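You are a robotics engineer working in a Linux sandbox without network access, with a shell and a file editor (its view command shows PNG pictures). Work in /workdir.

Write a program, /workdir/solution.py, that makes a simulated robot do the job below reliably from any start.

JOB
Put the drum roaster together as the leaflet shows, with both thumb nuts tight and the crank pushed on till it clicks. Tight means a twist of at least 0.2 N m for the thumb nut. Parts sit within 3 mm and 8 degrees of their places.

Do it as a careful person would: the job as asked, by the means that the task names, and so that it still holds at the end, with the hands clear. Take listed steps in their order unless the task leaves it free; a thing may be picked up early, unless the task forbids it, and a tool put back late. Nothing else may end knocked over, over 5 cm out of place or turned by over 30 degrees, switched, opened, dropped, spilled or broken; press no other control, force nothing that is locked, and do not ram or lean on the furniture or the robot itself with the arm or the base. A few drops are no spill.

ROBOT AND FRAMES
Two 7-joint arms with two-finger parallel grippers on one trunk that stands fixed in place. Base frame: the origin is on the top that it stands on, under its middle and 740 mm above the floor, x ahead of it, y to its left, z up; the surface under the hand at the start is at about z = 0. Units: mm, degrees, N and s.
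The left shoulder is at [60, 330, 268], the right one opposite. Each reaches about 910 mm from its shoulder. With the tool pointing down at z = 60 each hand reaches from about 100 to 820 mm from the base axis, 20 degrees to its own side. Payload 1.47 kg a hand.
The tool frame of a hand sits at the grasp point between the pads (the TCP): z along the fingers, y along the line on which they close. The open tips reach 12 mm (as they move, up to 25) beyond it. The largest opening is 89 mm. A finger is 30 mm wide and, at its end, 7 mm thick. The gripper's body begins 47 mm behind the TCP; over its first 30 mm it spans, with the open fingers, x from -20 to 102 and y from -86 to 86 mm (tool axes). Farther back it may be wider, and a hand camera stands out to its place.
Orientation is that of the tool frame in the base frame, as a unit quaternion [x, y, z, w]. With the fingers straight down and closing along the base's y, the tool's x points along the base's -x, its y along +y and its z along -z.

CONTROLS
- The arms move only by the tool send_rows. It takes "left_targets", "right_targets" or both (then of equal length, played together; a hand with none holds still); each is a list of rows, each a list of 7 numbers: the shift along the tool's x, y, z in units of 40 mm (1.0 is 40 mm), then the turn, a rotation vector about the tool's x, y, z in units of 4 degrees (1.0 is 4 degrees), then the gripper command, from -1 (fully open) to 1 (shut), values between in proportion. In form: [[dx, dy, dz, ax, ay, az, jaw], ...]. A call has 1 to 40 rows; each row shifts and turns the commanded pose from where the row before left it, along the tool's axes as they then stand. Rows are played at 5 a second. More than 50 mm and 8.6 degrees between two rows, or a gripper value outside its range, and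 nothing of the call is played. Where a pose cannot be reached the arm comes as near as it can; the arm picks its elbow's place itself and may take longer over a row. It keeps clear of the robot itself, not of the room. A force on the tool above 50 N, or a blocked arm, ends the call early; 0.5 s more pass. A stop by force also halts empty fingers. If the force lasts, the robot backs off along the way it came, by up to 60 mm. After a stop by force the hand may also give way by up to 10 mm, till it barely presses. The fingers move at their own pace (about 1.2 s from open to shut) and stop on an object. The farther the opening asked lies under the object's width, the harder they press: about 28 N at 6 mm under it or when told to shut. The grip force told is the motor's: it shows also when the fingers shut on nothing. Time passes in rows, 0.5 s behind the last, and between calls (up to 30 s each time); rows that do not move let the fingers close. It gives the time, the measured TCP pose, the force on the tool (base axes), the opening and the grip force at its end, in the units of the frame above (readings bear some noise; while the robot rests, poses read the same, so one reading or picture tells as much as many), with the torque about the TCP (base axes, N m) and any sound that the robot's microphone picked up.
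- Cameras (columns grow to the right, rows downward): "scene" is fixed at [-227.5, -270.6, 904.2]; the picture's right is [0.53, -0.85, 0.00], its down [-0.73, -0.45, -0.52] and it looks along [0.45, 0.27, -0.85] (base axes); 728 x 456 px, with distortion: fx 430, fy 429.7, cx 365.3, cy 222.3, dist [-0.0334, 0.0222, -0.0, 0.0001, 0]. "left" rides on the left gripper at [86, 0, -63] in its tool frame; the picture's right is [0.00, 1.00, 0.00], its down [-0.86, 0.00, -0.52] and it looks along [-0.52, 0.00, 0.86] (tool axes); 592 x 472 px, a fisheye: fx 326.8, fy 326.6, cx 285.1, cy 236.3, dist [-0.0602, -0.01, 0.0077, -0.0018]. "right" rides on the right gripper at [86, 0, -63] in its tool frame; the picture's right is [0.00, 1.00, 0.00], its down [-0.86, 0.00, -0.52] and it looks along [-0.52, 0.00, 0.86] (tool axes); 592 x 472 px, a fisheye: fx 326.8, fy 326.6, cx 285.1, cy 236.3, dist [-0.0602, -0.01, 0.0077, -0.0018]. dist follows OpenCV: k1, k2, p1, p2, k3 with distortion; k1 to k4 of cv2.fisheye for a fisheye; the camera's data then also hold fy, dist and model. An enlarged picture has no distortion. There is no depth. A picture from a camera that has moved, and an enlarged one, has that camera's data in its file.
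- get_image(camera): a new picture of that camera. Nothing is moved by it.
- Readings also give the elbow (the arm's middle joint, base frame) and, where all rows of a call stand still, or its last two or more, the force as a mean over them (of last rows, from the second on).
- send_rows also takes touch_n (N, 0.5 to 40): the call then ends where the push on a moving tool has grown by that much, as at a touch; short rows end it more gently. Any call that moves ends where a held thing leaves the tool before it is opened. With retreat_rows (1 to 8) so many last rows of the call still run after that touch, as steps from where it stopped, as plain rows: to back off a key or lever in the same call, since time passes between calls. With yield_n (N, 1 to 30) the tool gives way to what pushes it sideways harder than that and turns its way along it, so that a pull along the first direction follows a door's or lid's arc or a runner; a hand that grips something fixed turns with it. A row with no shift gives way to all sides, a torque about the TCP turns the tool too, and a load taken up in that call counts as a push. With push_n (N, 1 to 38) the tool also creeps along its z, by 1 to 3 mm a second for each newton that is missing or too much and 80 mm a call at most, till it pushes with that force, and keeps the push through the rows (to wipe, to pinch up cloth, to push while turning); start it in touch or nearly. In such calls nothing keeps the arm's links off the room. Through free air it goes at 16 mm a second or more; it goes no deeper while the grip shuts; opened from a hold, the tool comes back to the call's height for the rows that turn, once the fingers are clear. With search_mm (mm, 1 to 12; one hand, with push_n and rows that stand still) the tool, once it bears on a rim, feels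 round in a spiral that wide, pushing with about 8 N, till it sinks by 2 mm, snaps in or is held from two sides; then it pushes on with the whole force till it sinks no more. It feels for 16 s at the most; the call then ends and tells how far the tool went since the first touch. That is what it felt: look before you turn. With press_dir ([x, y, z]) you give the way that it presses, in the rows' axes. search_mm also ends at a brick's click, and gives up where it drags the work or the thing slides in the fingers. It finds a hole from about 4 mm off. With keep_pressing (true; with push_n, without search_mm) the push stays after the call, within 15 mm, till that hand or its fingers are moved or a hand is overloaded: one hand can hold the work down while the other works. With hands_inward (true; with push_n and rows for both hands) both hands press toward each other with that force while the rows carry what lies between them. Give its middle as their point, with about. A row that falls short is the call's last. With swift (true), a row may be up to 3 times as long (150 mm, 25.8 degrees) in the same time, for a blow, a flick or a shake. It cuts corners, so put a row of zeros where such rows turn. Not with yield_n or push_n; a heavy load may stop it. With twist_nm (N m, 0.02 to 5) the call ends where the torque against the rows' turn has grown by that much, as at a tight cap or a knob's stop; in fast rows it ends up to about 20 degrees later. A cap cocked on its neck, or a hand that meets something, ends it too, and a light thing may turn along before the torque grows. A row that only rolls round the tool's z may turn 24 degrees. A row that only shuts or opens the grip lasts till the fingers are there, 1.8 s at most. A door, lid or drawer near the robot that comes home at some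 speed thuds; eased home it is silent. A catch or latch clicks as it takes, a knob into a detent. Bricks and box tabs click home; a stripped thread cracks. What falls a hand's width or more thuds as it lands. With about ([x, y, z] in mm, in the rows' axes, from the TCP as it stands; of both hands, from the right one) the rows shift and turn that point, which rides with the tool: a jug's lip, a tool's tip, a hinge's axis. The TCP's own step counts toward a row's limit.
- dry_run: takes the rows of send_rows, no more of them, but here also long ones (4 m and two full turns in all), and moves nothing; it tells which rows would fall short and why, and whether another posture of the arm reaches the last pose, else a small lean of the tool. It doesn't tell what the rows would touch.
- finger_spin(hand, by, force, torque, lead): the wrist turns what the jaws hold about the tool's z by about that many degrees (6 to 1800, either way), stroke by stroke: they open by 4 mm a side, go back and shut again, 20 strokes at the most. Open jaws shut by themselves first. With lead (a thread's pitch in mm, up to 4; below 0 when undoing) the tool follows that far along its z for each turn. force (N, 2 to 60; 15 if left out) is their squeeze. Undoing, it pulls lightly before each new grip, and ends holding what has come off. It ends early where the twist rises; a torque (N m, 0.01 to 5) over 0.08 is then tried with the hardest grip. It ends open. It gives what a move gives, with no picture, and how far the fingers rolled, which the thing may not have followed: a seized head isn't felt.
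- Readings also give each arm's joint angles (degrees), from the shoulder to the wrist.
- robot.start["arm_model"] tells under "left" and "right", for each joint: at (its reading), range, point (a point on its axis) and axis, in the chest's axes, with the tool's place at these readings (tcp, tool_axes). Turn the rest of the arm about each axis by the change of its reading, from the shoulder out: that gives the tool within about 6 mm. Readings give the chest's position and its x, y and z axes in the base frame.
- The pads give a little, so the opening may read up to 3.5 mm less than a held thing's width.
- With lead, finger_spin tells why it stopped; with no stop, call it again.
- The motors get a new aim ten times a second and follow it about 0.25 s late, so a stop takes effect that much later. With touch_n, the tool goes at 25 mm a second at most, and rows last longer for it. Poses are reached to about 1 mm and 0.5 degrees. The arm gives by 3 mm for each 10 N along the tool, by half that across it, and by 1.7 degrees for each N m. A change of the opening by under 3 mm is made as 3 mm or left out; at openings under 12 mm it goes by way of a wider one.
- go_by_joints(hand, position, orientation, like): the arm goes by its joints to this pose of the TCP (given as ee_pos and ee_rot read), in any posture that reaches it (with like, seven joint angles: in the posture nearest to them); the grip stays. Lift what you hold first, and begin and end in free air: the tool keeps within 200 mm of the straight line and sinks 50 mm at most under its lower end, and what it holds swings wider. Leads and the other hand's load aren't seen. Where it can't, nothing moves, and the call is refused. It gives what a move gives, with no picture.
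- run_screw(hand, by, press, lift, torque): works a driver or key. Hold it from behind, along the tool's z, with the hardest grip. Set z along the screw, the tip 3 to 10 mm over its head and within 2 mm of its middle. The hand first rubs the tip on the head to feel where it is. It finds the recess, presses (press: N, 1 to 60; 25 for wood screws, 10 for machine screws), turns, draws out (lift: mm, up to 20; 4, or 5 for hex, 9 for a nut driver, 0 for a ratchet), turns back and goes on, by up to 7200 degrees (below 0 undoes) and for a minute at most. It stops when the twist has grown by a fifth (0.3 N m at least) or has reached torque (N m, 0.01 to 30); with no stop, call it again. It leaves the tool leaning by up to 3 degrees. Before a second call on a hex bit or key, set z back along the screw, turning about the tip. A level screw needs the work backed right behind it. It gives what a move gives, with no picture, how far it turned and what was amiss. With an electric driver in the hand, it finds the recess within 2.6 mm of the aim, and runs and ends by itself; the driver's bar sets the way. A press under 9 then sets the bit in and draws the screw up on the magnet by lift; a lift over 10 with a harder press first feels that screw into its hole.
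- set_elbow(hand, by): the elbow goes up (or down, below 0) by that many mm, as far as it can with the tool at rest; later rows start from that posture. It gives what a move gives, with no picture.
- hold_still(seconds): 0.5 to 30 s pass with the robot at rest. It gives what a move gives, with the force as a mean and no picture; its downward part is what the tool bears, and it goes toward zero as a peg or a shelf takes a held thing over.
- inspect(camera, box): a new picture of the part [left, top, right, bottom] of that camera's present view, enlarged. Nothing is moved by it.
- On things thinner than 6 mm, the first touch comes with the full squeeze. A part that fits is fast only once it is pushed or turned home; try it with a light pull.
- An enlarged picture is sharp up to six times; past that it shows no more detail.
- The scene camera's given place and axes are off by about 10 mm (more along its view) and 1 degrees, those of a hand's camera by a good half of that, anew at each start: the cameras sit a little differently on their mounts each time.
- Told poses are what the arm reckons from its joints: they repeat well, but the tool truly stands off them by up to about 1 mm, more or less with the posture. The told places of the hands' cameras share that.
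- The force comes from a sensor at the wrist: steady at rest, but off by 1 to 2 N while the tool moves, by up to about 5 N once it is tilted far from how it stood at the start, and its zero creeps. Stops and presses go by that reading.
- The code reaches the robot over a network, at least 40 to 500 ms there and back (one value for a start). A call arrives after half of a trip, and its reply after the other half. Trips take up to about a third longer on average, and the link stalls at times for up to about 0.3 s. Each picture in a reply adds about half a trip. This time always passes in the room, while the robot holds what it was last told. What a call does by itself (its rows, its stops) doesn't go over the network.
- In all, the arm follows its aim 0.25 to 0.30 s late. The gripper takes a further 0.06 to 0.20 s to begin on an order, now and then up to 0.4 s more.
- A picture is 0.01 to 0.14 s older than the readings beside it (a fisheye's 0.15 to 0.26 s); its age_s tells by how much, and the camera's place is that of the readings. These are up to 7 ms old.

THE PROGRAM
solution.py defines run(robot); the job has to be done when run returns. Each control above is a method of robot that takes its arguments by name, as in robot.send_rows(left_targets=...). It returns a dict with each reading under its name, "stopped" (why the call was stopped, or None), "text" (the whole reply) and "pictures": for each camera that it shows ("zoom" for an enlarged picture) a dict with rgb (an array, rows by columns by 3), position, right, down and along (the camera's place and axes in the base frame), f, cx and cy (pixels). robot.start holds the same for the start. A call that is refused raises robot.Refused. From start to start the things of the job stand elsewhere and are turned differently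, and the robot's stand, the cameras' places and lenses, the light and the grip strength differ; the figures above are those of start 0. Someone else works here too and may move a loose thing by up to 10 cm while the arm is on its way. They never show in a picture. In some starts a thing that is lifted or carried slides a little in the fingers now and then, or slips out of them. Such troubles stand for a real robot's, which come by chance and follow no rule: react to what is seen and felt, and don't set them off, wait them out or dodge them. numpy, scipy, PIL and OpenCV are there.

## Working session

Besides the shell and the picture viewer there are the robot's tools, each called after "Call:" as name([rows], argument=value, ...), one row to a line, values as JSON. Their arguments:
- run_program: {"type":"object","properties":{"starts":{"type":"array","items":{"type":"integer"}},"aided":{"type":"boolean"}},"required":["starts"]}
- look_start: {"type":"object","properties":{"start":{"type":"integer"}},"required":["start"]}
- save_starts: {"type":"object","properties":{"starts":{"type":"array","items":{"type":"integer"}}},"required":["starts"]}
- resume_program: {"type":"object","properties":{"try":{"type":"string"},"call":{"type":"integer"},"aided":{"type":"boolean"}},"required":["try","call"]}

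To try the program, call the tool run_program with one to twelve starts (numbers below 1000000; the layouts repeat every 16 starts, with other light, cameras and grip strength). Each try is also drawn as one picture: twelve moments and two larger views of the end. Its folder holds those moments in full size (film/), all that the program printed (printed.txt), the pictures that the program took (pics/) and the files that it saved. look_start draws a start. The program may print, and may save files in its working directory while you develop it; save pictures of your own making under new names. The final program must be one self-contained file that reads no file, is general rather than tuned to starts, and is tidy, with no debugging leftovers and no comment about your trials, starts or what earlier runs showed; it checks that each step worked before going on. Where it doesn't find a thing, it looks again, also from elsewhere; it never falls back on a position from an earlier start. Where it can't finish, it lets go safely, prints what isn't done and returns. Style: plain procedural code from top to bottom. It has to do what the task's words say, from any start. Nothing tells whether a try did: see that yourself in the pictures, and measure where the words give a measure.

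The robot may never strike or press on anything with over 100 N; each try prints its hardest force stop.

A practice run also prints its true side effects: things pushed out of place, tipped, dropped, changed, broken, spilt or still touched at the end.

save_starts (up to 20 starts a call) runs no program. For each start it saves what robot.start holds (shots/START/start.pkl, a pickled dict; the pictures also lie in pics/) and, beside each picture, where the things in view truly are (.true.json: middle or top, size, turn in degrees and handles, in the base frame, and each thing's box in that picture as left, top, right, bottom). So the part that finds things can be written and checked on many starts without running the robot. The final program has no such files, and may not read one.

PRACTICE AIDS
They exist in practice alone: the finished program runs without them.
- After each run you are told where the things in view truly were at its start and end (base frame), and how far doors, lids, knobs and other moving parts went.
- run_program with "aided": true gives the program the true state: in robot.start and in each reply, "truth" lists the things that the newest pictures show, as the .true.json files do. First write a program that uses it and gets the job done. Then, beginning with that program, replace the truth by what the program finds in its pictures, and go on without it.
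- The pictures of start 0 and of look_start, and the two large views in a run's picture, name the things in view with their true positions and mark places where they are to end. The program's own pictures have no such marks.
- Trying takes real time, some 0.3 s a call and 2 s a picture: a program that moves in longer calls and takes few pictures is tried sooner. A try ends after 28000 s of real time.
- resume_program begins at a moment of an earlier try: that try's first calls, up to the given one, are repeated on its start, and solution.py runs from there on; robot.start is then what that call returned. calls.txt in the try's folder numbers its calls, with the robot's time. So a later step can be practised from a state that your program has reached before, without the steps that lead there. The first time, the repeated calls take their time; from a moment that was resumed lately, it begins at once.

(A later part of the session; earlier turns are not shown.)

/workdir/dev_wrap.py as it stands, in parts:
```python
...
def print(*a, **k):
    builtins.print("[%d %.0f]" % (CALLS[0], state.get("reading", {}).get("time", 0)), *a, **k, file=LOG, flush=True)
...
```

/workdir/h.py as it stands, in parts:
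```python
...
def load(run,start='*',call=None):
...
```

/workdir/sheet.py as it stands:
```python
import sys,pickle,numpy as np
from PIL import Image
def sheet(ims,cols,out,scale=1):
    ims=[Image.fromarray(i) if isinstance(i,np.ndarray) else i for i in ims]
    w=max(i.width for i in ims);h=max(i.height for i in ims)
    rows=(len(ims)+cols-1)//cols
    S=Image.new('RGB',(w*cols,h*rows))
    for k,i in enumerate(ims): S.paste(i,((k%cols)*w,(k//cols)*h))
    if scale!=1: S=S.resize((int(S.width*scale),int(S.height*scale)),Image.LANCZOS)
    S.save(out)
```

```bash
cd /workdir && cat src/g_job.py dev_wrap.py build.sh h.py show.py
```

```text
# ---------------------------------------------------------------- the assembly

AXIS = POST_TOP + 0.5
STEPS = [  # the part, its seat on the stand, how far from that it starts to engage, and from how high it comes
    ("pan", frame(), 7, 150),
    ("burner", frame((0, 0, 3)), 7, 140),
    ("ring", frame((0, 0, 36)), 10, 115),
    ("screen", frame((0, 43.3, 0)), 16, 90),
    ("drum", frame((0, 0, AXIS)), 16, 90),
    ("cap", frame((-POST_X, 0, POST_TOP), rz=180), 28.5, 70),
    ("cap", frame((POST_X, 0, POST_TOP)), 28.5, 70),
    ("nut", frame((-POST_X, PIN_Y, POST_TOP + 14), rz=-90), 14.5, 60),
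    ("nut", frame((POST_X, PIN_Y, POST_TOP + 14), rz=90), 14.5, 60),
    ("crank", frame((101, 0, AXIS)), 18, 50),
]


def seat_of(kind):
    return state["stand"]["pose"] @ next(step[1] for step in STEPS if step[0] == kind)


def seat_tool(plan, seat, offset):
    return state["stand"]["pose"] @ frame(offset) @ seat @ inverse(plan["grip"])


def offset_from(plan, seat):
    return (inverse(state["stand"]["pose"]) @ tool_pose(plan["hand"]) @ plan["grip"] - seat)[:3, 3]


def along_stand(hand, offset):
    return shifted(tool_pose(hand), state["stand"]["pose"][:3, :3] @ offset)


def line_up(plan, seat, offset):
    """Bring the held part to an offset from its seat, and measure it and the stand in one picture."""
    hand, thing, stand = plan["hand"], plan["thing"], state["stand"]
    if gap(tool_pose(hand), seat_tool(plan, seat, offset))[0] > 3:
        glide(hand, seat_tool(plan, seat, offset), 15)
    thing["pose"] = tool_pose(hand) @ plan["grip"]
    view = close_view(hand, np.r_[points_of(thing), points_of(thing | {"pose": stand["pose"] @ seat})], 25)
    check_grip(plan, view)
    pose, support = fit("stand", stand[hand], [view], (0.7, 0.7, 0.5, 0.01, 0.01, 0.1), (2, 1.2, 0.8, 0.5),
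                        blockers_for(stand), stand[hand] @ frame(seat[:3, 3]))
    print("  stand", untwist(inverse(stand[hand]) @ pose).round(2), round(support, 2))
    stand["pose"] = pose if support > 0.3 else stand[hand]


def slide_in(plan, seat, entry, way=AXES[2], stop=0.0, gently=False):
    """Feel the held part onto its seat against the given way, till it is at most stop mm short of it."""
    hand = plan["hand"]

    def short():
        return offset_from(plan, seat) @ way - stop

    for _ in range(3):
        line_up(plan, seat, way * (entry + 14))
        settle(hand, seat_tool(plan, seat, way * (entry + 3)))
        for force, step in ((3, 1), (3, 1)) if gently else ((6, 2), (12, 1), (12, 1), (12, 1), (12, 1)):
            before = short()
            feel(hand, along_stand(hand, -way * (before + 4)), force, step)
            print("  felt", offset_from(plan, seat))
            if not gently and short() > max(2, before - 1.5):
                press = tool_pose(hand)[:3, :3].T @ state["stand"]["pose"][:3, :3] @ -way
                send(hand, still_rows(hand, 3), push_n=10, search_mm=3, press_dir=press.tolist())
                print("  searched", offset_from(plan, seat))
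            if short() < 2:
                measure_grip(plan)
                break
        print("  seated", offset_from(plan, seat))
        if short() < 2.5 and holding(plan):
            return
        glide(hand, along_stand(hand, way * (entry + 14 - stop - short())), 4)
    raise Trouble(f"the {plan['thing']['kind']} does not go onto its seat")


def lay_drum(plan, seat, entry):
    """The hubs go down between the posts till the fingertips, which reach just under the axis, meet a post."""
    under_axis = tip_depth(plan["width"]) - inverse(plan["grip"])[2, 3]
    slide_in(plan, seat, entry, stop=max(0, under_axis), gently=True)


def screw_on(plan, seat, entry):
    hand = plan["hand"]
    slide_in(plan, seat, entry, stop=6.5)
    plan["held"] = False
    for _ in range(6):
        stopped = note(state["robot"].finger_spin(hand=hand, by=1800, lead=1.0, torque=0.24))["stopped"]
        print("  spun", offset_from(plan, seat))
        if stopped and "torque" not in stopped:
            raise Trouble(f"the nut could not be run down: {stopped}")
        if stopped and offset_from(plan, seat)[2] < 3:
            note(state["robot"].finger_spin(hand=hand, by=90, lead=1.0, torque=0.4))
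            return
    raise Trouble("the nut does not come tight")


def push_on(plan, seat, entry):
    hand, state["sounds"] = plan["hand"], ""
    slide_in(plan, seat, entry, AXES[0], stop=2.5)
    for force in (22, 32, 40, 40):
        if not clicked():
            feel(hand, along_stand(hand, (-15, 0, 0)), force, 0.7)
            print("  pushed", offset_from(plan, seat))
    if not clicked():
        glide(hand, along_stand(hand, (entry + 18, 0, 0)), 3)
        raise Trouble("the crank does not click")


def clicked():
    return "snap" in state["sounds"] or "click" in state["sounds"]


def inspect_seat(hand, thing, seat):
    """Check that a part that was let go sits in its place."""
    kind, thing["pose"] = thing["kind"], state["stand"]["pose"] @ seat
    blockers = blockers_for(thing)
    if kind == "crank":
        view = wide_view(hand)
        thing["pose"] = match(kind, thing["pose"], [view], ([0, 1], [0], [-1]), span(180, 3), blockers, thing["pose"] @ frame(ry=90))
    else:
        view = close_view(hand, points_of(thing))
    pose, support = fit(kind, thing["pose"], [view], (1.5, 1.5, 1.5, 2, 2, 2), blockers=blockers)
    print("  inspect", kind, untwist(inverse(thing["pose"]) @ pose).round(2), round(support, 2))
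    distance, angle = gap(thing["pose"], pose)
    if support < 0.4 or distance > 3.5 or angle > 6:
        raise Trouble(f"the {kind} does not sit in its place")


def fit_part(kind, seat, entry, height):
    if not loose(kind):
        search_for(kind)
    for _ in range(4):
        plan = choose_plan(loose(kind), state["stand"]["pose"] @ seat)
        print(kind, plan["hand"], plan["width"], round(plan["merit"]), "place" in plan)
        pick_up(plan)
        if "place" not in plan:
            break
        put_down(plan, plan["place"])
    else:
        raise Trouble(f"the {kind} cannot be taken in the way that its seat needs")
    hand = plan["hand"]
    state["stand"]["pose"] = state["stand"][hand]
    above = ((entry + 14) * (kind == "crank"), 0, height)
    travel(hand, seat_tool(plan, seat, above), load_of(plan), plan["thing"])
    line_up(plan, seat, above)
    {"drum": lay_drum, "nut": screw_on, "crank": push_on}.get(kind, slide_in)(plan, seat, entry)
    let_go(plan, height)
    inspect_seat(hand, plan["thing"], seat)
    plan["thing"]["seated"], state["plan"] = True, None


def free_hemmed_in():
    """Move the small parts that the screen and the drum, once they are on the stand, would put out of reach."""
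    for thing in loose("cap") + loose("nut") + loose("crank"):
        present = state["things"]
        state["things"] = [o | {"pose": seat_of(o["kind"])} if o["kind"] in ("screen", "drum") else o for o in present]
        later = max([plan["merit"] for plan in any_plans(thing, 0)], default=-99)
        state["things"] = present
        plan = moving_plan(thing, seat_of(thing["kind"])) if later <= 0 else None
        print("later", thing["kind"], round(later), plan and round(plan["merit"]))
        if plan and plan["merit"] > later + 2:
            pick_up(plan)
            put_down(plan, plan["place"])


def persist(action, *arguments, tries=6):
    """Carry out an action, and after trouble recover and try again. Tells whether it worked in the end."""
    for _ in range(tries):
        snapshot()
        if attempt(action, *arguments):
            return True
        snapshot()
        recover()
    return False


def run(robot):
    begin(robot)
    recover()
    remaining = STEPS[sum(bool(t.get("seated")) for t in state["things"]):]
    while remaining:
        if remaining[0][0] == "screen":
            persist(free_hemmed_in, tries=3)
        if not persist(fit_part, *remaining[0]):
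            print("Not done:", ", ".join(step[0] for step in remaining))
            break
        remaining = remaining[1:]
    for hand in HANDS:
        attempt(park, hand)


# ---- dev only
import pickle, time, traceback, builtins, os
np.set_printoptions(precision=2, suppress=True, linewidth=200)
LOG = open("log.txt", "w")
VIEWS, SNAPS = [], {}
def print(*a, **k):
    builtins.print("[%d %.0f]" % (CALLS[0], state.get("reading", {}).get("time", 0)), *a, **k, file=LOG, flush=True)
CALLS = [0, None]
KNOWN = []
def watch(truth):
    plan = state.get("plan")
    for t in truth:
        c = np.array(t["centre"])
        if plan and plan.get("held") and t["name"].endswith(plan["thing"]["kind"]) and c[2] > t["size"][2] / 2 + 5 - 50 * (plan["thing"]["kind"] == "drum"):
            continue
        if not any(n == t["name"] and np.linalg.norm(c - p) < 2.5 and abs(t["tilt"] - k) < 4 for n, p, k in KNOWN):
            if sum(n == t["name"] for n, p, k in KNOWN) >= 1 + (t["name"].split()[-1] in ("cap", "nut", "leaflet")):
                print("TRUTH", t["name"], t["centre"], t["yaw"], t["tilt"])
            KNOWN.append((t["name"], c, t["tilt"]))
class Spy:
    def __init__(self, robot):
        self.r, self.start, self.Refused = robot, robot.start, robot.Refused
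    def __getattr__(self, name):
        def call(**k):
            try:
                r = getattr(self.r, name)(**k)
            except self.Refused as e:
                print("  !", name, "refused", e, k.get("position"), k.get("like")); raise
            CALLS[0] += 1
            if r.get("truth"):
                CALLS[1] = r["truth"]
                watch(r["truth"])
            h = k.get("hand") or ("left" if "left_targets" in k else "right")
            if name not in ("get_image", "inspect", "dry_run"):
                extra = [l[:250] for l in r["text"].split("\n") if not l.startswith(("time:", "left_", "right_", "chest")) and "joints allow" not in l]
                print("   .", name[:4], h[0], len(k.get(h + "_targets", [])), {a: b for a, b in k.items() if a not in (h + "_targets", "hand", "position", "orientation", "like")} or "",
                      r[h + "_ee_pos"], "F", r[h + "_wrist_force"], "T", r[h + "_torque"], "w", r[h + "_grip_width"], np.round(r[h + "_joint angles"]).astype(int) if name[0] in "gf" else "",
                      np.round(k["like"]).astype(int) if "like" in k else "", *[e.replace("the force on the tool changed by as much as was asked; the commanded pose now lies on the row's line, as far along as the tool got", "touch") for e in extra])
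            return r
        return call
_make_view = make_view
def make_view(picture, hand):
    v = _make_view(picture, hand)
    v["id"] = len(VIEWS)
    VIEWS.append(dict(v, call=CALLS[0], truth=CALLS[1]))
    return v
def snapshot():
    keep = {k: v for k, v in state.items() if k not in ("robot", "views", "lens", "reading")}
    keep["reading"] = {k: v for k, v in state["reading"].items() if k != "pictures"}
    keep["view ids"] = [v["id"] for v in state["views"]]
    SNAPS[CALLS[0]] = pickle.dumps(keep)
    print("SNAP")
_begin = begin
def begin(robot):
    if not RESUME:
        return _begin(robot)
    d = pickle.load(open("/workdir/runs/%s/pics.pkl" % RESUME[0], "rb"))
    CALLS[0] = RESUME[1]
    SNAPS.update({c: s for c, s in d["snaps"].items() if c <= RESUME[1]})
    for v in d["views"]:
        if v["call"] <= RESUME[1]:
            VIEWS.append(dict(v, rgb=cv2.imdecode(v["rgb"], 1)))
    state.update(pickle.loads(d["snaps"][RESUME[1]]))
    state.update(robot=robot, views=[dict(VIEWS[i]) for i in state["view ids"]], lens={v["hand"]: dict(v) for v in VIEWS[:2]})
    if "left_ee_pos" in robot.start:
        note(robot.start)
_run = run
def run(robot):
    try:
        _run(Spy(robot))
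    except Exception:
        traceback.print_exc(limit=-2); print(traceback.format_exc())
    snapshot()
    for v in VIEWS:
        v["rgb"] = cv2.imencode(".png", v["rgb"])[1]
    pickle.dump(dict(views=VIEWS, snaps=SNAPS), open("pics.pkl", "wb"))
#!/bin/bash
# build.sh [extra file] ; FINAL=1 leaves out the dev wrapper
cd /workdir
python - "$@" <<'P'
import glob,sys,os
parts=[open(f).read().strip('\n') for f in sorted(glob.glob('src/[a-y]_*.py'))]+[open(f).read().strip('\n') for f in sys.argv[1:]]
s='\n\n\n'.join(parts)+'\n'
if not os.environ.get('FINAL'): s+=open('dev_wrap.py').read()+'RESUME = %r\n'%((os.environ['R'].split(':')[0],int(os.environ['R'].split(':')[1])) if os.environ.get('R') else None,)
open('solution.py','w').write(s); compile(s,'solution.py','exec'); print(len(s.split('\n')),'lines')
P
import pickle,sys,time,glob
for f in sorted(glob.glob('/workdir/src/[a-y]_*.py')): exec(compile(open(f).read(),f,'exec'))
from sheet import sheet
from lay import truth
np.set_printoptions(precision=2,suppress=True,linewidth=200)
state['mount']={h:np.eye(4) for h in HANDS}
if 'tool_pose' not in globals():
    def tool_pose(h):
        r=state['reading']; T=frame(r[h+'_ee_pos']); T[:3,:3]=Rotation.from_quat(r[h+'_ee_rot']).as_matrix(); return T
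    def opening_of(h): return state['reading'][h+'_grip_width']
def draw(view,kind,pose,im=None,col=(255,0,0),blockers=()):
    im=view['rgb'].copy() if im is None else im
    pts,n,sc=outline(SHAPES[kind],pose,view,blockers)
    for u in project(view,transform(pose,pts)): cv2.circle(im,(int(u[0]*16),int(u[1]*16)),10,col,-1,cv2.LINE_AA,4)
    return im
def start_views(s):
    state['reading']=pickle.load(open(f'/workdir/shots/{s}/start.pkl','rb'))
    return [make_view(state['reading']['pictures'][h],h) for h in HANDS]
def load(run,start='*',call=None):
    d=pickle.load(open(glob.glob(f'/workdir/runs/{run:03d}_start{start}/pics.pkl')[0],'rb'))
    for v in d['views']: v['rgb']=cv2.imdecode(v['rgb'],1)
    if 'snaps' in d:
        state.update(pickle.loads(d['snaps'][max(c for c in d['snaps'] if call is None or c<=call)])); state['views']=[d['views'][i] for i in state['view ids']]
    else:
        state.update(d['state']); state['reading']=d['reading']
    state['lens']={v['hand']:v for v in d['views'][:2]}
    return d['views']
def show(V,calls,cols=3,scale=0.7,out='/workdir/v/a.png'):
    ims=[]
    for v in V:
        if v['call'] in calls:
            im=v['rgb'].copy(); cv2.putText(im,str(v['call']),(5,25),0,.8,(255,255,0),2); ims.append(im)
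    sheet(ims,cols,out,scale)
exec(open('/workdir/h.py').read())
a=sys.argv
calls=[c for x in a[3].split(',') for c in (range(int(x.split('-')[0]),int(x.split('-')[-1])+1))]
show(load(int(a[1]),a[2]),calls,int(a[4]) if len(a)>4 else 3,float(a[5]) if len(a)>5 else 0.6)
```

```bash
cd /workdir && awk -F'[][ ]' '$2>=283 && $2<=345' runs/014_start16/log.txt | cut -c1-260
```

```text
[283 443]    . send l 7  [357.9, 81.6, 217.2] F [0.0, -0.2, -0.6] T [0.04, 0.0, 0.0] w 58.4  
[284 445]   inspect cap [ 0.45 -0.22  0.   -0.27 -0.15 -0.16] 0.87
[284 445] SNAP
[284 445] cap left 16 6 True
[285 445]    . send l 3  [357.9, 81.6, 217.1] F [0.1, -0.1, -0.6] T [0.02, 0.0, 0.0] w 27.6  
[286 448]    . go_b l 0  [358.2, 81.6, 270.7] F [0.1, 0.0, -0.3] T [0.01, -0.01, 0.01] w 27.6 [ 36 -17   4 127   0  70 123] [ 37 -17   3 127   0  70 123]
[287 450]    . go_b l 0  [231.1, 322.7, 88.3] F [0.1, 0.5, -0.3] T [-0.03, -0.01, 0.02] w 27.6 [ 27 -23   3 167 -22  67 155] [ 29 -24   0 167 -23  67 156]
[288 452]    . send l 2  [231.1, 322.8, 88.3] F [0.1, 0.5, -0.4] T [-0.02, 0.0, 0.02] w 27.6  
[289 454]   sight cap [ 0.44  0.3  -0.4   0.    0.    0.49] 0.61
[290 454]    . send l 11 {'touch_n': 6} [220.1, 346.7, 51.5] F [0.2, -0.1, -0.2] T [0.04, 0.0, 0.02] w 27.6  
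[291 457]   sight cap [ 0.19  0.45  0.15  0.02 -0.   -0.24] 0.78
[292 457]    . send l 6 {'touch_n': 6} [215.1, 359.5, 31.7] F [0.4, 0.1, -0.7] T [0.07, 0.05, 0.04] w 27.6  
[293 459]    . send l 3  [215.1, 359.5, 31.6] F [0.3, 0.1, -0.2] T [0.04, 0.02, 0.04] w 16.0  
[294 461]    . send l 4  [215.4, 359.5, 39.1] F [0.1, 0.3, -1.5] T [0.03, 0.01, 0.01] w 16.0  
[295 462]    . send l 7  [229.8, 322.9, 89.7] F [0.4, -0.1, -1.2] T [0.05, 0.05, 0.03] w 16.0  
[296 464]   grip cap [ 0.28 -0.29  0.    0.02 -0.17  0.21] 0.7 [-1.4  1.4  0.   0.   0.   3.3] 0.81
[297 464]    . go_b l 0  [317.9, 372.2, 88.1] F [0.4, 0.1, -1.4] T [0.05, 0.04, 0.03] w 16.0 [ 16  -8  -2 154 -34  63 150] [ 14  -7   0 154 -34  63 150]
[298 465]    . send l 2  [318.2, 372.1, 88.1] F [0.1, 0.1, -1.2] T [0.03, 0.0, 0.02] w 16.0  
[299 466]   grip cap [ 0.08 -0.16 -0.08  0.04 -0.2  -0.45] 0.78 [ 0.3 -0.5 -0.1  0.  -0.1 -0.7] 0.8
[300 466]    . send l 15 {'touch_n': 6} [302.2, 412.4, 38.1] F [0.4, -0.1, -1.5] T [0.08, 0.03, 0.03] w 16.0  
[301 470] TRUTH bearing cap [300.0, 418.0, 9.0] 22.0 3
[301 470]    . send l 15 {'touch_n': 3} [301.9, 412.3, 32.6] F [0.5, -0.2, -0.8] T [0.03, 0.02, 0.03] w 16.0   stopped in row 8 (left hand): touch
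[302 472]    . send l 3  [301.9, 412.4, 32.6] F [0.5, 0.0, -0.3] T [0.04, 0.03, 0.04] w 20.4  
[303 474]    . send l 7  [317.8, 371.8, 88.3] F [0.2, 0.0, -0.5] T [0.05, 0.02, 0.01] w 20.4  
[304 476]   sight cap [ 0.16 -0.51  0.06 -0.01 -0.   -0.14] 0.6
[304 476] cap left 54 13 False
[305 476]    . send l 3  [317.9, 371.8, 88.2] F [0.0, 0.2, -0.5] T [0.04, -0.01, 0.0] w 66.4  
[306 478]    . go_b l 0  [300.0, 417.2, 93.3] F [0.3, 0.0, -0.5] T [0.0, 0.04, 0.0] w 66.4 [-20 -30   0 169  -1  42   3] [-20 -31   0 169   0  41   2]
[307 482]    . send l 2  [300.1, 417.2, 93.4] F [0.2, -0.2, -0.3] T [0.03, 0.02, 0.0] w 66.4  
[308 483]   sight cap [ 0.    0.07  0.07 -0.    0.09  0.17] 0.8
[309 483]    . send l 10 {'touch_n': 6} [299.4, 417.4, 48.7] F [0.2, -0.1, -0.4] T [0.01, 0.02, 0.0] w 66.4  
[310 486]   sight cap [-0.26  0.02  0.25 -0.01 -0.09 -0.12] 0.79
[311 486]    . send l 6 {'touch_n': 6} [299.7, 417.5, 24.4] F [0.2, 0.3, -0.4] T [-0.03, 0.01, 0.0] w 66.4  
[312 487]    . send l 3  [299.9, 417.6, 24.6] F [0.4, 0.3, -0.3] T [-0.05, 0.04, -0.01] w 54.0  
[313 490]    . send l 4  [299.2, 417.3, 32.3] F [0.2, 0.2, -1.2] T [-0.03, 0.03, 0.0] w 54.0  
[314 491]    . send l 7  [300.5, 418.2, 94.8] F [-0.1, 0.1, -1.3] T [-0.01, -0.02, 0.0] w 54.0  
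[315 493]   grip cap [ 0.11 -0.15 -0.19  0.09 -0.23  0.1 ] 0.88 [ 0.3 -0.3 -0.2  0.1 -0.2  0.1] 0.89
[316 493]    . go_b l 0  [304.5, 419.6, 270.5] F [0.2, 0.2, -1.1] T [-0.03, 0.02, 0.0] w 54.0 [-19 -44  -1 147   0  78   2] [-19 -45  -1 147   0  77   2]
[317 495]    . go_b l 0  [419.7, 214.2, 297.7] F [-0.1, -0.2, -1.7] T [0.03, -0.05, -0.01] w 54.0 [ 18 -20   0 125   0  74 -19] [ 18 -20   0 125   0  74 -19]
[318 498]    . go_b l 0  [340.9, -87.7, 269.3] F [0.4, -0.1, -1.4] T [0.03, 0.06, 0.01] w 54.0 [ 48   5   9 104   0  71 -40] [ 56   5   0 104   0  71 -40]
[319 500]    . go_b l 0  [340.5, -87.6, 219.5] F [0.3, 0.0, -0.9] T [0.01, 0.04, 0.0] w 54.0 [ 47   7   9 110  -1  63 -40] [ 56   7   0 110   0  63 -40]
[320 501]    . send l 2  [340.6, -87.6, 219.7] F [0.4, 0.2, -1.4] T [-0.02, 0.05, 0.0] w 54.0  
[321 502]   grip cap [ 0.21  0.05  0.12 -0.05  0.31  0.17] 0.82 [ 0.1  0.1  0.1 -0.1  0.4  0.2] 0.79
[321 502]   stand [ 0.4   0.19  0.02 -0.    0.    0.  ] 0.8
[322 502]    . send l 4  [339.6, -88.4, 192.3] F [0.1, 0.0, -1.0] T [0.0, 0.01, 0.0] w 54.0  
[323 504]   grip cap [ 0.12  0.    0.2   0.1  -0.21  0.53] 0.81 [ 0.2  0.   0.2  0.1 -0.2  1.4] 0.88
[323 504]   stand [ 0.25  0.27 -0.28 -0.    0.    0.02] 0.77
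[324 504]    . send l 3  [340.1, -87.3, 181.3] F [0.1, 0.0, -1.0] T [0.01, 0.02, 0.0] w 54.0  
[325 505]    . send l 19 {'touch_n': 6} [340.3, -88.0, 163.6] F [0.0, 0.6, 0.0] T [-0.01, 0.03, 0.01] w 54.0   stopped in row 12 (left hand): touch
[325 508]   felt [ 0.3   0.29 13.99]
[326 508]    . send l 19 {'touch_n': 12} [340.5, -87.7, 162.6] F [0.2, 0.2, -1.6] T [-0.02, 0.02, 0.0] w 54.0   stopped in row 8 (left hand): touch
[326 510]   felt [-0.1   0.59 12.99]
[327 510]    . send l 3 {'push_n': 10, 'search_mm': 3, 'press_dir': [-0.011464944532714657, -0.0022003140282745234, 0.9999318545106154]} [340.9, -88.1, 148.0] F [-13.7, 9.2, 10.5] T [0.07, 0.05, 0.04] w 54.0   the left tool went since the first touch: [0.5, 0.
[327 528]   searched [ 0.14  0.6  -1.6 ]
[328 528]   grip cap [-0.97 -1.04 -0.24  0.35 -1.02  1.78] 0.87 [-0.3 -1.6 -0.2  0.4 -1.   1.8] 0.89
[328 528]   seated [-1.12  0.44 -0.55]
[329 528] TRUTH bearing cap [341.0, -88.0, 132.0] -96.0 0
[329 528]    . send l 3  [340.8, -88.2, 148.0] F [0.0, 0.1, -0.7] T [-0.02, 0.0, 0.01] w 58.8  
[330 531]    . send l 7  [349.9, -88.1, 215.3] F [0.3, -0.1, -0.3] T [0.01, 0.03, 0.0] w 58.8  
[330 533] Trouble: the left hand did not get through: out of reach.
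[330 533] SNAP
[331 533]    . send l 5  [349.8, -88.1, 215.1] F [0.3, 0.0, -0.4] T [0.0, 0.03, -0.01] w 58.8  
[332 534]    . send l 3  [349.8, -88.1, 215.1] F [0.2, 0.2, -0.5] T [-0.02, 0.02, 0.0] w 63.6  
[333 536]    . go_b l 0  [350.3, -88.2, 270.0] F [0.4, -0.2, -0.7] T [0.03, 0.05, -0.01] w 63.6 [ 44   7  11 102   0  72 -41] [ 45   7  11 102   0  72 -41]
[334 537]    . go_b l 0  [508.7, 290.4, 340.1] F [0.3, -0.3, -0.5] T [0.05, 0.03, 0.0] w 63.6 [  2  -5   3 104   0  81 -20] [  0  -5   5 104   0  81 -20]
[335 538]    . go_b l 0  [328.7, 599.7, 398.0] F [0.2, -0.1, -0.3] T [0.01, 0.01, 0.0] w 63.6 [-43 -17  -2 107   0  91   0] [-45 -17   0 107   0  91   0]
[336 540]    . send l 2  [329.0, 598.8, 398.1] F [0.1, 0.0, -0.7] T [0.01, 0.0, 0.0] w 63.6  
[337 541]    . go_b r 0  [349.0, -90.9, 265.7] F [-0.1, -0.3, -0.6] T [0.06, -0.03, 0.03] w 27.2 [ 47 -26   2 139 -20  61  77] [ 49 -26   0 139 -21  61  78]
[338 544]    . send r 2  [349.4, -91.4, 266.0] F [-0.1, -0.1, -0.8] T [0.04, -0.03, 0.02] w 27.2  
[340 545]    . go_b r 0  [340.0, -76.4, 265.7] F [-0.4, 0.6, -0.5] T [-0.01, -0.02, 0.0] w 27.2 [ 33 -26   0 138  21  61 -78] [ 32 -26   0 139  21  61 -78]
[341 549]    . send r 2  [340.0, -76.7, 265.4] F [-0.1, -0.2, -0.7] T [0.07, 0.01, 0.0] w 27.2  
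[342 550]     cap [312.5 200.7  -0.    0.    0.   83.7] 0.86 0.28
[343 550]    . go_b r 0  [397.6, -159.3, 265.3] F [-0.3, 0.0, -0.7] T [0.01, -0.05, 0.02] w 27.2 [ 35 -25   1 138 -21  61  78] [ 37 -25   0 138 -21  61  78]
[344 555]    . send r 2  [397.7, -159.2, 265.4] F [-0.3, 0.0, -0.7] T [0.01, -0.05, 0.01] w 27.2  
```

```bash
cd /workdir && for s in 16 21 25 28; do echo == $s; grep 'TRUTH' runs/014_start$s/log.txt | cut -c1-100 | tr '\n' ';' | sed 's/TRUTH//g'; echo; done
```

```text
== 16
[90 134]  chaff pan [350.0, -2.0, 15.0] -96.0 0;[109 165]  spirit burner [324.0, 274.0, 26.0] 89.0 0;[110 169]  spirit burner [325.0, 274.0, 21.0] 89.0 0;[135 208]  spirit burner [349.0, -3.0, 30.0] -108.0 0;[155 246]  flame ring [157.0, -135.0, 13.0] -179.0 1;[156 250]  flame ring [157.0, -135.0, 9.0] -179.0 0;[182 288]  flame ring [350.0, -3.0, 51.0] 80.0 0;[200 317]  bearing cap [468.0, 153.0, 12.0] 68.0 1;[201 321]  bearing cap [468.0, 152.0, 7.0] 68.0 0;[230 365]  wind screen [393.0, -7.0, 54.0] -96.0 0;[243 384]  roasting drum [321.0, -201.0, 60.0] -96.0 90;[257 404]  roasting drum [348.0, -11.0, 125.0] 174.0 90;[282 441]  bearing cap [358.0, 82.0, 132.0] 84.0 0;[301 470]  bearing cap [300.0, 418.0, 9.0] 22.0 3;[329 528]  bearing cap [341.0, -88.0, 132.0] -96.0 0;
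== 21
[72 118]  chaff pan [190.0, -20.0, 9.0] 30.0 0;[106 170]  chaff pan [326.0, -13.0, 15.0] -89.0 0;[136 219]  spirit burner [325.0, -12.0, 30.0] 46.0 0;[155 249]  flame ring [300.0, -408.0, 13.0] 150.0 0;[156 253]  flame ring [301.0, -408.0, 9.0] 150.0 0;[180 286]  flame ring [326.0, -12.0, 51.0] -115.0 0;[201 323]  bearing cap [420.0, 169.0, 12.0] -16.0 0;[202 327]  bearing cap [420.0, 168.0, 7.0] -17.0 0;[221 360]  wind screen [325.0, 318.0, 48.0] 163.0 0;[246 398]  wind screen [370.0, -12.0, 54.0] -89.0 0;[261 421]  roasting drum [320.0, -211.0, 59.0] -90.0 90;[275 442]  roasting drum [325.0, -20.0, 125.0] -180.0 90;[299 481]  bearing cap [325.0, 74.0, 132.0] -90.0 0;[317 507]  bearing cap [276.0, 168.0, 12.0] -131.0 0;[318 511]  bearing cap [276.0, 168.0, 7.0] -131.0 0;[342 548]  bearing cap [326.0, -97.0, 132.0] 91.0 0;[368 588]  thumb nut [343.0, 73.0, 149.0] 35.0 0;[369 653]  thumb nut [343.0, 73.0, 146.0] -145.0 0;[393 787]  thumb nut [205.0, 119.0, 11.0] 9.0 1;[394 791]  thumb nut [205.0, 119.0, 7.0] 9.0 1;[425 840]  thumb nut [344.0, -97.0, 149.0] 59.0 0;[427 963]  thumb nut [344.0, -97.0, 146.0] -107.0 0;[440 1037]  roaster crank [404.0, -327.0, 18.0] -21.0 87;[452 1055]  roaster crank [325.0, -142.0, 98.0] -180.0 90;
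== 25
[89 151]  chaff pan [330.0, -81.0, 15.0] -96.0 0;[115 196]  spirit burner [329.0, -83.0, 30.0] -39.0 0;[144 246]  flame ring [330.0, -81.0, 51.0] -105.0 0;[163 290]  thumb nut [444.0, -236.0, 7.0] -4.0 0;[183 325]  wind screen [36.0, 129.0, 48.0] -177.0 0;[212 376]  wind screen [373.0, -86.0, 54.0] -96.0 0;[227 402]  roasting drum [343.0, -313.0, 59.0] -102.0 89;[242 425]  roasting drum [329.0, -90.0, 125.0] 174.0 90;[268 473]  bearing cap [338.0, 3.0, 132.0] -96.0 0;[293 512]  bearing cap [321.0, -166.0, 132.0] -96.0 0;[317 554]  thumb nut [356.0, 1.0, 149.0] -106.0 0;[318 620]  thumb nut [356.0, 1.0, 146.0] 74.0 0;[339 750]  thumb nut [180.0, 26.0, 12.0] 0.0 0;[340 754]  thumb nut [180.0, 26.0, 7.0] 0.0 0;[365 795]  thumb nut [339.0, -168.0, 149.0] -122.0 0;[367 921]  thumb nut [339.0, -168.0, 146.0] 113.0 0;[380 988]  roaster crank [280.0, -460.0, 19.0] 23.0 87;[392 1009]  roaster crank [312.0, -211.0, 98.0] 174.0 90;
== 28
[88 138]  chaff pan [370.0, -48.0, 15.0] 89.0 0;[113 181]  spirit burner [370.0, -50.0, 30.0] 34.0 0;[142 230]  flame ring [370.0, -48.0, 51.0] -65.0 0;[166 272]  wind screen [414.0, -50.0, 54.0] -90.0 0;[181 295]  roasting drum [397.0, -231.0, 59.0] -92.0 90;[196 317]  roasting drum [370.0, -57.0, 125.0] 180.0 90;[224 362]  bearing cap [371.0, 36.0, 132.0] 89.0 0;[242 392]  bearing cap [492.0, 179.0, 12.0] -38.0 1;[243 396]  bearing cap [493.0, 180.0, 7.0] -38.0 1;[268 438]  bearing cap [369.0, -134.0, 132.0] 89.0 0;[292 473]  thumb nut [388.0, 36.0, 149.0] -101.0 0;[293 539]  thumb nut [388.0, 36.0, 146.0] 78.0 0;[306 658]  thumb nut [300.0, 276.0, 7.0] -175.0 0;[343 715]  thumb nut [387.0, -134.0, 149.0] 84.0 0;[345 842]  thumb nut [387.0, -134.0, 146.0] 23.0 0;[362 914]  roaster crank [471.0, -333.0, 19.0] 178.0 87;[375 940]  roaster crank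 [395.0, -180.0, 121.0] -1.0 90;[376 942]  roaster crank [367.0, -179.0, 98.0] 179.0 90;
```

```bash
cd /workdir && ls runs/014_start16 && sed -n 325,333p runs/014_start16/calls.txt | cut -c1-600; cat runs/014_start16/printed.txt | head; awk -F'[][ ]' '$2>=440 && $2<=456' runs/014_start21/log.txt | cut -c1-260; awk -F'[][ ]' '$2>=66 && $2<=92' runs/014_start21/log.txt | cut -c1-200
```

```text
calls.txt
film
film.png
log.txt
pics
pics.pkl
printed.txt
solution.py
325 508.3 s send_rows
326 510.4 s send_rows
327 528.4 s send_rows
328 528.5 s inspect
329 530.6 s send_rows
330 532.6 s send_rows
331 534.2 s send_rows
332 535.6 s send_rows
333 536.8 s go_by_joints
[440 1037] TRUTH roaster crank [404.0, -327.0, 18.0] -21.0 87
[440 1037]    . send r 4  [382.7, -311.1, 36.4] F [0.9, -0.4, -0.8] T [0.05, 0.16, 0.0] w 21.6   head pan, tilt: [3.3, 66.2]
[441 1039]    . send r 7  [389.1, -308.1, 99.3] F [0.9, 0.0, -0.5] T [0.0, 0.15, 0.02] w 21.6   head pan, tilt: [3.3, 66.2]
[442 1041]   grip crank [-0.22  0.21  0.16 -0.55  0.53 -0.38] 0.51 [-0.3  0.2 -0.  -0.  -0.3 -0. ] 0.44
[443 1041]    . go_b r 0  [326.4, -167.6, 193.2] F [0.7, 0.1, -0.4] T [-0.01, 0.13, 0.03] w 21.6 [ 31 -29   0 150   0  60 -60] [ 31 -29   0 150   0  60 -60] head pan, tilt: [3.3, 66.2]
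[444 1043]    . send r 2  [326.4, -167.8, 192.9] F [0.9, -0.1, -0.6] T [0.01, 0.16, 0.01] w 21.6   head pan, tilt: [3.3, 66.2]
[445 1044]   grip crank [-0.29  0.06 -0.54 -0.36  0.16  0.06] 0.58 [-0.7 -0.2 -0.4  0.2  0.1  5.2] 0.46
[445 1044]   stand [ 0.07 -0.11 -0.21  0.   -0.   -0.  ] 0.83
[446 1044]    . send r 6  [326.8, -167.9, 142.0] F [0.9, -0.1, -0.4] T [0.01, 0.15, 0.02] w 21.6   head pan, tilt: [3.3, 66.2]
[447 1046]   grip crank [-0.13  0.05  0.04 -0.17  0.02 -0.19] 0.64 [-0.2  0.1  0.  -0.2 -0.  -0.2] 0.65
[447 1046]   stand [-0.15 -0.17 -0.18  0.   -0.   -0.  ] 0.86
[448 1046]    . send r 3  [326.6, -156.8, 143.0] F [0.7, -0.2, -0.5] T [0.02, 0.14, 0.02] w 21.6   head pan, tilt: [3.3, 66.2]
[449 1048]    . send r 13 {'touch_n': 6} [326.1, -136.3, 142.2] F [0.6, -1.3, -0.5] T [0.01, 0.13, 0.01] w 21.6   head pan, tilt: [3.3, 66.2] stopped in row 13 (right hand): touch
[449 1051]   felt [ 0.8  -0.22 -0.37]
[450 1051]   grip crank [ 0.32  0.18  0.26 -0.05 -0.27  0.11] 0.72 [ 0.3  0.2  0.3 -0.1 -0.3  0.1] 0.72
[450 1051]   seated [ 0.48 -0.59 -0.58]
[451 1051]    . send r 23 {'touch_n': 22} [326.6, -134.5, 142.0] F [1.3, 0.6, -0.3] T [-0.05, 0.1, -0.09] w 21.6   head pan, tilt: [3.3, 66.2] heard: snap stopped in row 16 (right hand): touch
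[451 1055]   pushed [-1.17 -0.   -0.98]
[452 1055] TRUTH roaster crank [325.0, -142.0, 98.0] -180.0 90
[452 1055]    . send r 3  [326.1, -134.7, 141.8] F [0.8, -0.2, 0.0] T [0.01, 0.14, 0.03] w 26.1   head pan, tilt: [3.3, 66.2]
[453 1057]    . send r 6  [327.3, -134.3, 192.7] F [1.0, -0.3, -0.2] T [0.05, 0.16, 0.03] w 26.1   head pan, tilt: [3.3, 66.2]
[454 1059]   inspect crank [ 0.8   0.58  0.3   0.41 -0.21 -0.34] 0.36
[454 1059] Trouble: the crank does not sit in its place.
[454 1059] SNAP
[455 1059]    . send r 5  [327.2, -134.3, 192.6] F [0.6, -0.4, -0.2] T [0.07, 0.11, 0.03] w 26.1   head pan, tilt: [3.3, 66.2]
[456 1062]    . send r 3  [327.2, -134.3, 192.5] F [0.7, -0.4, 0.2] T [0.05, 0.12, 0.04] w 31.2   head pan, tilt: [3.3, 66.2]
[66 79]    . send l 3  [272.8, 399.9, 301.3] F [0.2, -0.6, 0.0] T [0.09, 0.04, 0.02] w 62.1   head pan, tilt: [3.3, 66.2]
[67 111]    . go_b l 0  [341.5, 184.9, 316.7] F [-0.1, -0.3, -0.2] T [0.05, 0.0, 0.0] w 62.1 [ 25 -38   0 137   3  74  -6] [ 25 -38   0 137   3  74  -6] head pan, tilt: [3.3, 66.2]
[68 113]    . go_b l 0  [172.8, -82.7, 269.9] F [0.0, -0.5, 0.2] T [0.07, 0.02, 0.0] w 62.1 [ 72  -9   2 120   0  69  13] [ 75  -9   0 120   0  69  13] head pan, tilt: [3.3, 66.2]
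[69 115]    . go_b l 0  [174.0, -83.0, 96.9] F [0.5, -0.1, -0.3] T [0.02, 0.08, 0.0] w 62.1 [ 71   4   4 136   0  40  13] [ 75   4   0 136   0  40  13] head pan, tilt: [3.3, 66.2]
[70 116]    . send l 2  [174.0, -83.3, 97.3] F [0.4, -0.3, -0.2] T [0.04, 0.08, 0.0] w 62.1   head pan, tilt: [3.3, 66.2]
[71 118]   sight pan [-0.95 -0.24  0.29  0.11 -0.    0.23] 0.63
[72 118] TRUTH chaff pan [190.0, -20.0, 9.0] 30.0 0
[72 118]    . send l 10 {'touch_n': 6} [173.0, -83.9, 52.4] F [0.3, -0.6, -0.2] T [0.09, 0.04, 0.01] w 62.1   head pan, tilt: [3.3, 66.2]
[73 121]   sight pan [ 2.43  4.78  0.    0.    0.   -0.56] 0.04
[73 121] Trouble: the pan is not where it was.
[73 121] SNAP
[74 121]    . send l 5  [173.0, -83.8, 52.3] F [0.3, -0.5, -0.3] T [0.08, 0.05, 0.0] w 62.1   head pan, tilt: [3.3, 66.2]
[75 123]    . send l 3  [173.0, -83.8, 52.3] F [0.4, -0.6, -0.2] T [0.09, 0.07, 0.01] w 66.9   head pan, tilt: [3.3, 66.2]
[76 124]    . send l 5  [173.0, -83.6, 92.0] F [0.2, -0.5, -0.4] T [0.07, 0.04, 0.0] w 66.9   head pan, tilt: [3.3, 66.2]
[77 126]    . send l 5  [173.1, -83.1, 132.2] F [0.4, -0.3, -0.5] T [0.05, 0.07, 0.0] w 66.9   head pan, tilt: [3.3, 66.2]
[78 127]    . go_b l 0  [167.2, -90.4, 265.1] F [0.1, -0.2, -0.3] T [0.01, 0.05, -0.02] w 66.9 [ 67 -14   1 129  22  59 -78] [ 67 -14   0 129  22  59 -78] head pan, tilt: [3.3, 66.2]
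[79 130]    . send l 2  [167.1, -90.3, 265.0] F [0.3, -0.3, -0.4] T [0.04, 0.07, -0.02] w 66.9   head pan, tilt: [3.3, 66.2]
[81 131]    . go_b l 0  [269.4, -108.4, 245.9] F [0.0, -0.7, -0.2] T [0.09, 0.0, 0.0] w 66.9 [ 56   3   8 111   0  67  50] [ 65   2   0 111   0  66  50] head pan, tilt: [3.3, 66.2]
[82 135]    . send l 2  [269.3, -108.4, 245.9] F [0.0, -0.6, -0.3] T [0.09, 0.0, 0.0] w 66.9   head pan, tilt: [3.3, 66.2]
[83 136]     pan [190.7 -20.7  -0.    0.    0.   30.2] 1.69 0.38
[83 136] SNAP
[83 136] pan left 50 14 False
[84 136]    . send l 3  [269.2, -108.4, 245.8] F [0.0, -0.6, -0.2] T [0.1, 0.01, 0.0] w 62.1   head pan, tilt: [3.3, 66.2]
[85 139]    . go_b l 0  [190.5, -20.2, 97.3] F [0.4, -0.5, -0.1] T [0.08, 0.07, 0.0] w 62.1 [ 70  -6  -1 147   0  38  10] [ 70  -5   0 147   0  38  10] head pan, tilt: [3.3, 66.2]
[86 141]    . send l 2  [190.9, -20.5, 97.6] F [0.4, -0.6, -0.3] T [0.09, 0.07, 0.01] w 62.1   head pan, tilt: [3.3, 66.2]
[87 142]   sight pan [-0.54  0.67  0.46  0.14  0.02 -0.64] 0.61
[88 142]    . send l 10 {'touch_n': 6} [189.8, -20.1, 52.0] F [0.2, -0.6, 0.0] T [0.1, 0.04, 0.0] w 62.1   head pan, tilt: [3.3, 66.2]
[89 145]   sight pan [ 0.17 -0.15  0.16  0.06 -0.04  0.03] 0.56
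[90 145]    . send l 6 {'touch_n': 6} [189.6, -20.5, 28.0] F [0.3, -0.8, -0.1] T [0.13, 0.05, 0.0] w 62.1   head pan, tilt: [3.3, 66.2]
[91 147]    . send l 3  [189.7, -20.7, 28.1] F [0.3, -0.8, 0.0] T [0.12, 0.06, 0.0] w 49.2   head pan, tilt: [3.3, 66.2]
[92 149]    . send l 4  [189.4, -21.5, 36.4] F [0.2, -0.9, -0.8] T [0.13, 0.04, 0.0] w 49.2   head pan, tilt: [3.3, 66.2]
```

```bash
cd /workdir && python - <<'E'
exec(open('h.py').read())
ims=[]
for s,c in ((21,454),(28,377),(25,394),(21,73),(28,307),(16,339)):
    V=load(14,s)
    ims+= [v['rgb'] for v in V if v['call']==c]
sheet(ims,3,'v/a.png',0.7)
E
```

```text
(no output)
```

View /workdir/v/a.png

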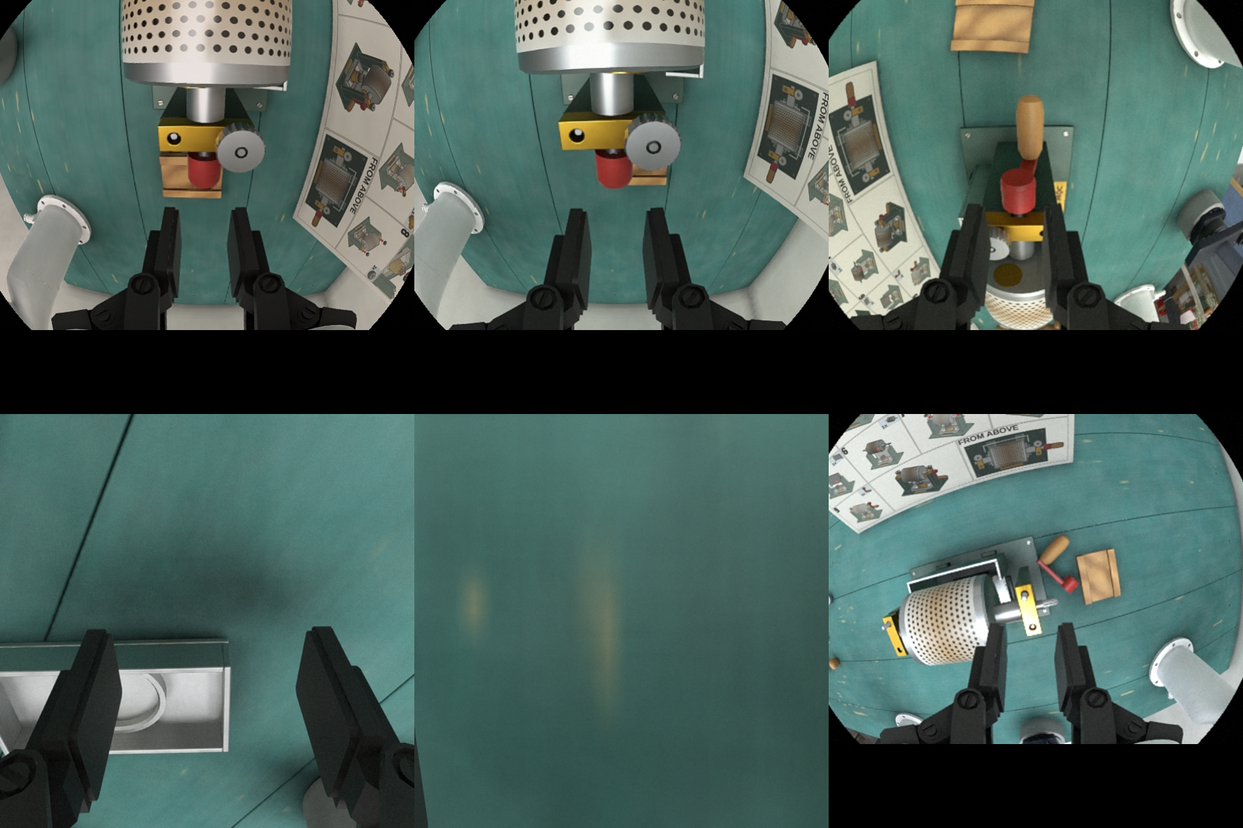

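```bash
cd /workdir && cp solution.py /tmp/sol_dev.py && cat > solution.py <<'E'
import numpy as np
def run(robot):
    print(robot.start["text"][:900])
    jaw=1-58.8/44.5
    for i in range(5):
        r=robot.send_rows(left_targets=[[0,0,-14/40,0,0,0,jaw]]+[[0]*6+[jaw]]*2)
        print(r["left_ee_pos"],r["left_ee_rot"],r["left_joint angles"],r["left_wrist_force"],[l for l in r["text"].split("\n") if not l.startswith(("time","left_","right_","chest"))])
E
```

```text
(no output)
```

Call:
resume_program(try="014_start16", call=329)

```text
start 16: the program ran to its end; ended at 537 s after 5 calls; force stops 0; side effects: none; picture: runs/015_start16/film.png
truly, at the start (base frame, mm): chaff pan middle [160.0, 42.0, 9.0], turned 153.0 degrees; spirit burner middle [248.0, 265.0, 21.0], turned 89.0 degrees; flame ring middle [62.0, -173.0, 9.0], turned 135.0 degrees; wind screen middle [265.0, 147.0, 48.0], turned 87.0 degrees; roasting drum middle [322.0, -201.0, 52.0], turned -96.0 degrees; bearing cap middle [476.0, 43.0, 7.0], turned 68.0 degrees; bearing cap middle [214.0, 364.0, 7.0], turned 22.0 degrees; thumb nut middle [461.0, 375.0, 7.0], turned -46.0 degrees; thumb nut middle [113.0, 129.0, 7.0], turned 17.0 degrees; roaster crank middle [352.0, -153.0, 11.0], turned 27.0 degrees; leaflet middle [620.0, -22.0, 133.0], turned -96.0 degrees; drum rest middle [313.0, -200.0, 6.0], turned -96.0 degrees; mill crank middle [427.0, 476.0, 15.0], turned -6.0 degrees; wooden crank grip middle [306.0, 489.0, 19.0], turned -96.0 degrees
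truly, at the end (base frame, mm): chaff pan middle [350.0, -3.0, 15.0], turned -96.0 degrees; spirit burner middle [349.0, -3.0, 30.0], turned -108.0 degrees; flame ring middle [350.0, -3.0, 51.0], turned 80.0 degrees; wind screen middle [393.0, -7.0, 54.0], turned -96.0 degrees; roasting drum middle [349.0, -11.0, 125.0], turned 174.0 degrees; bearing cap middle [358.0, 82.0, 132.0], turned 84.0 degrees; bearing cap middle [341.0, -88.0, 132.0], turned -96.0 degrees; thumb nut middle [461.0, 375.0, 7.0], turned -46.0 degrees; thumb nut middle [113.0, 129.0, 7.0], turned 17.0 degrees; roaster crank middle [352.0, -153.0, 11.0], turned 27.0 degrees; drum rest middle [313.0, -200.0, 6.0], turned -96.0 degrees; leaflet middle [620.0, -22.0, 133.0], turned -96.0 degrees
time: 530.6
left_ee_pos: [340.9, -88.0, 148.0]
left_ee_rot: [-0.665, 0.747, 0.005, -0.009]
left_wrist_force: [0.0, 0.1, -0.7]
left_mean force: [0.24, 0.19, -0.42]
left_torque: [-0.02, 0.0, 0.01]
left_grip_width: 58.8
left_grip_force: 0.1
left_joint angles: [45.6, 12.0, 10.6, 116.0, -1.4, 52.7, -39.8]
left_elbow: [131.2, 244.0, 544.0]
right_ee_pos: [426.8, -428.4, 397.9]
right_ee_rot: [0.991, -0.132, 0.0, -0.001]
right_wrist_force: [0.0, -0.1, -0.7]
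right_mean force: [-0.07, -0.08, -0.73]
right_torque: [0.04, 0.02, 0.0]
right_grip_width: 27.2
right_grip_force: 0.0
right_joint angles: [-14.4, -17.4, -0.5, 106.8, -0.1, 90.7, 0.3]
right_elbow: [23.2, -320.9, 563.1]
left joints allow a turn about the tool's z of: [140.0, -220.0]
chest position: [-0.1, 0.2, 268.2]
chest axes: [[1.0, 0.0, 0.0], [0.0, 1.0, 0.0], [0.0, 0.0, 1.0]]
[344.0, -88.3, 156.2] [-0.667, 0.745, 0.01, -0.01] [45.4, 12.0, 10.6, 114.4, -1.1, 54.8, -40.0] [-6.3, 1.2, -2.6] ["left joints allow a turn about the tool's z of: [140.0, -220.0]"]
[349.3, -88.2, 173.3] [-0.668, 0.744, 0.005, -0.009] [45.0, 10.9, 10.5, 112.9, -1.0, 56.8, -40.2] [0.3, 0.4, -0.3] ["left joints allow a turn about the tool's z of: [140.0, -220.0]"]
[349.0, -88.1, 187.3] [-0.668, 0.744, 0.005, -0.009] [44.9, 10.0, 10.6, 111.7, -0.8, 58.9, -40.3] [0.2, 0.1, -0.4] ["left joints allow a turn about the tool's z of: [140.0, -220.0]"]
[349.5, -88.5, 201.4] [-0.668, 0.744, 0.005, -0.009] [44.8, 9.3, 10.7, 110.2, -0.7, 61.1, -40.4] [0.2, 0.2, -0.7] ["left joints allow a turn about the tool's z of: [140.0, -220.0]"]
[349.9, -88.6, 215.4] [-0.668, 0.744, 0.005, -0.009] [44.7, 8.6, 10.8, 108.7, -0.6, 63.3, -40.5] [0.2, 0.2, -0.3] ["left joints allow a turn about the tool's z of: [130.0, -220.0]"]
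```

```bash
cd /workdir && grep '^\[327' runs/014_start16/log.txt | head -1 | cut -c200-600; cat > solution.py <<'E'
import numpy as np
def run(robot):
    def p(r): print(r["time"],r["left_ee_pos"],r["left_ee_rot"],r["left_wrist_force"],r["left_torque"],[l for l in r["text"].split("\n") if not l.startswith(("time","left_","right_","chest","left joints"))])
    p(robot.start)
    for i in range(2):
        p(robot.send_rows(left_targets=[[0]*6+[1]]*6,yield_n=1))
    jaw=1-58.8/44.5
    p(robot.send_rows(left_targets=[[0]*6+[jaw]]*3))
    for i in range(3):
        p(robot.send_rows(left_targets=[[0,0,-14/40,0,0,0,jaw]]+[[0]*6+[jaw]]*2))
E
```

```text
] w 54.0   the left tool went since the first touch: [0.5, 0.1, -1.4]
```

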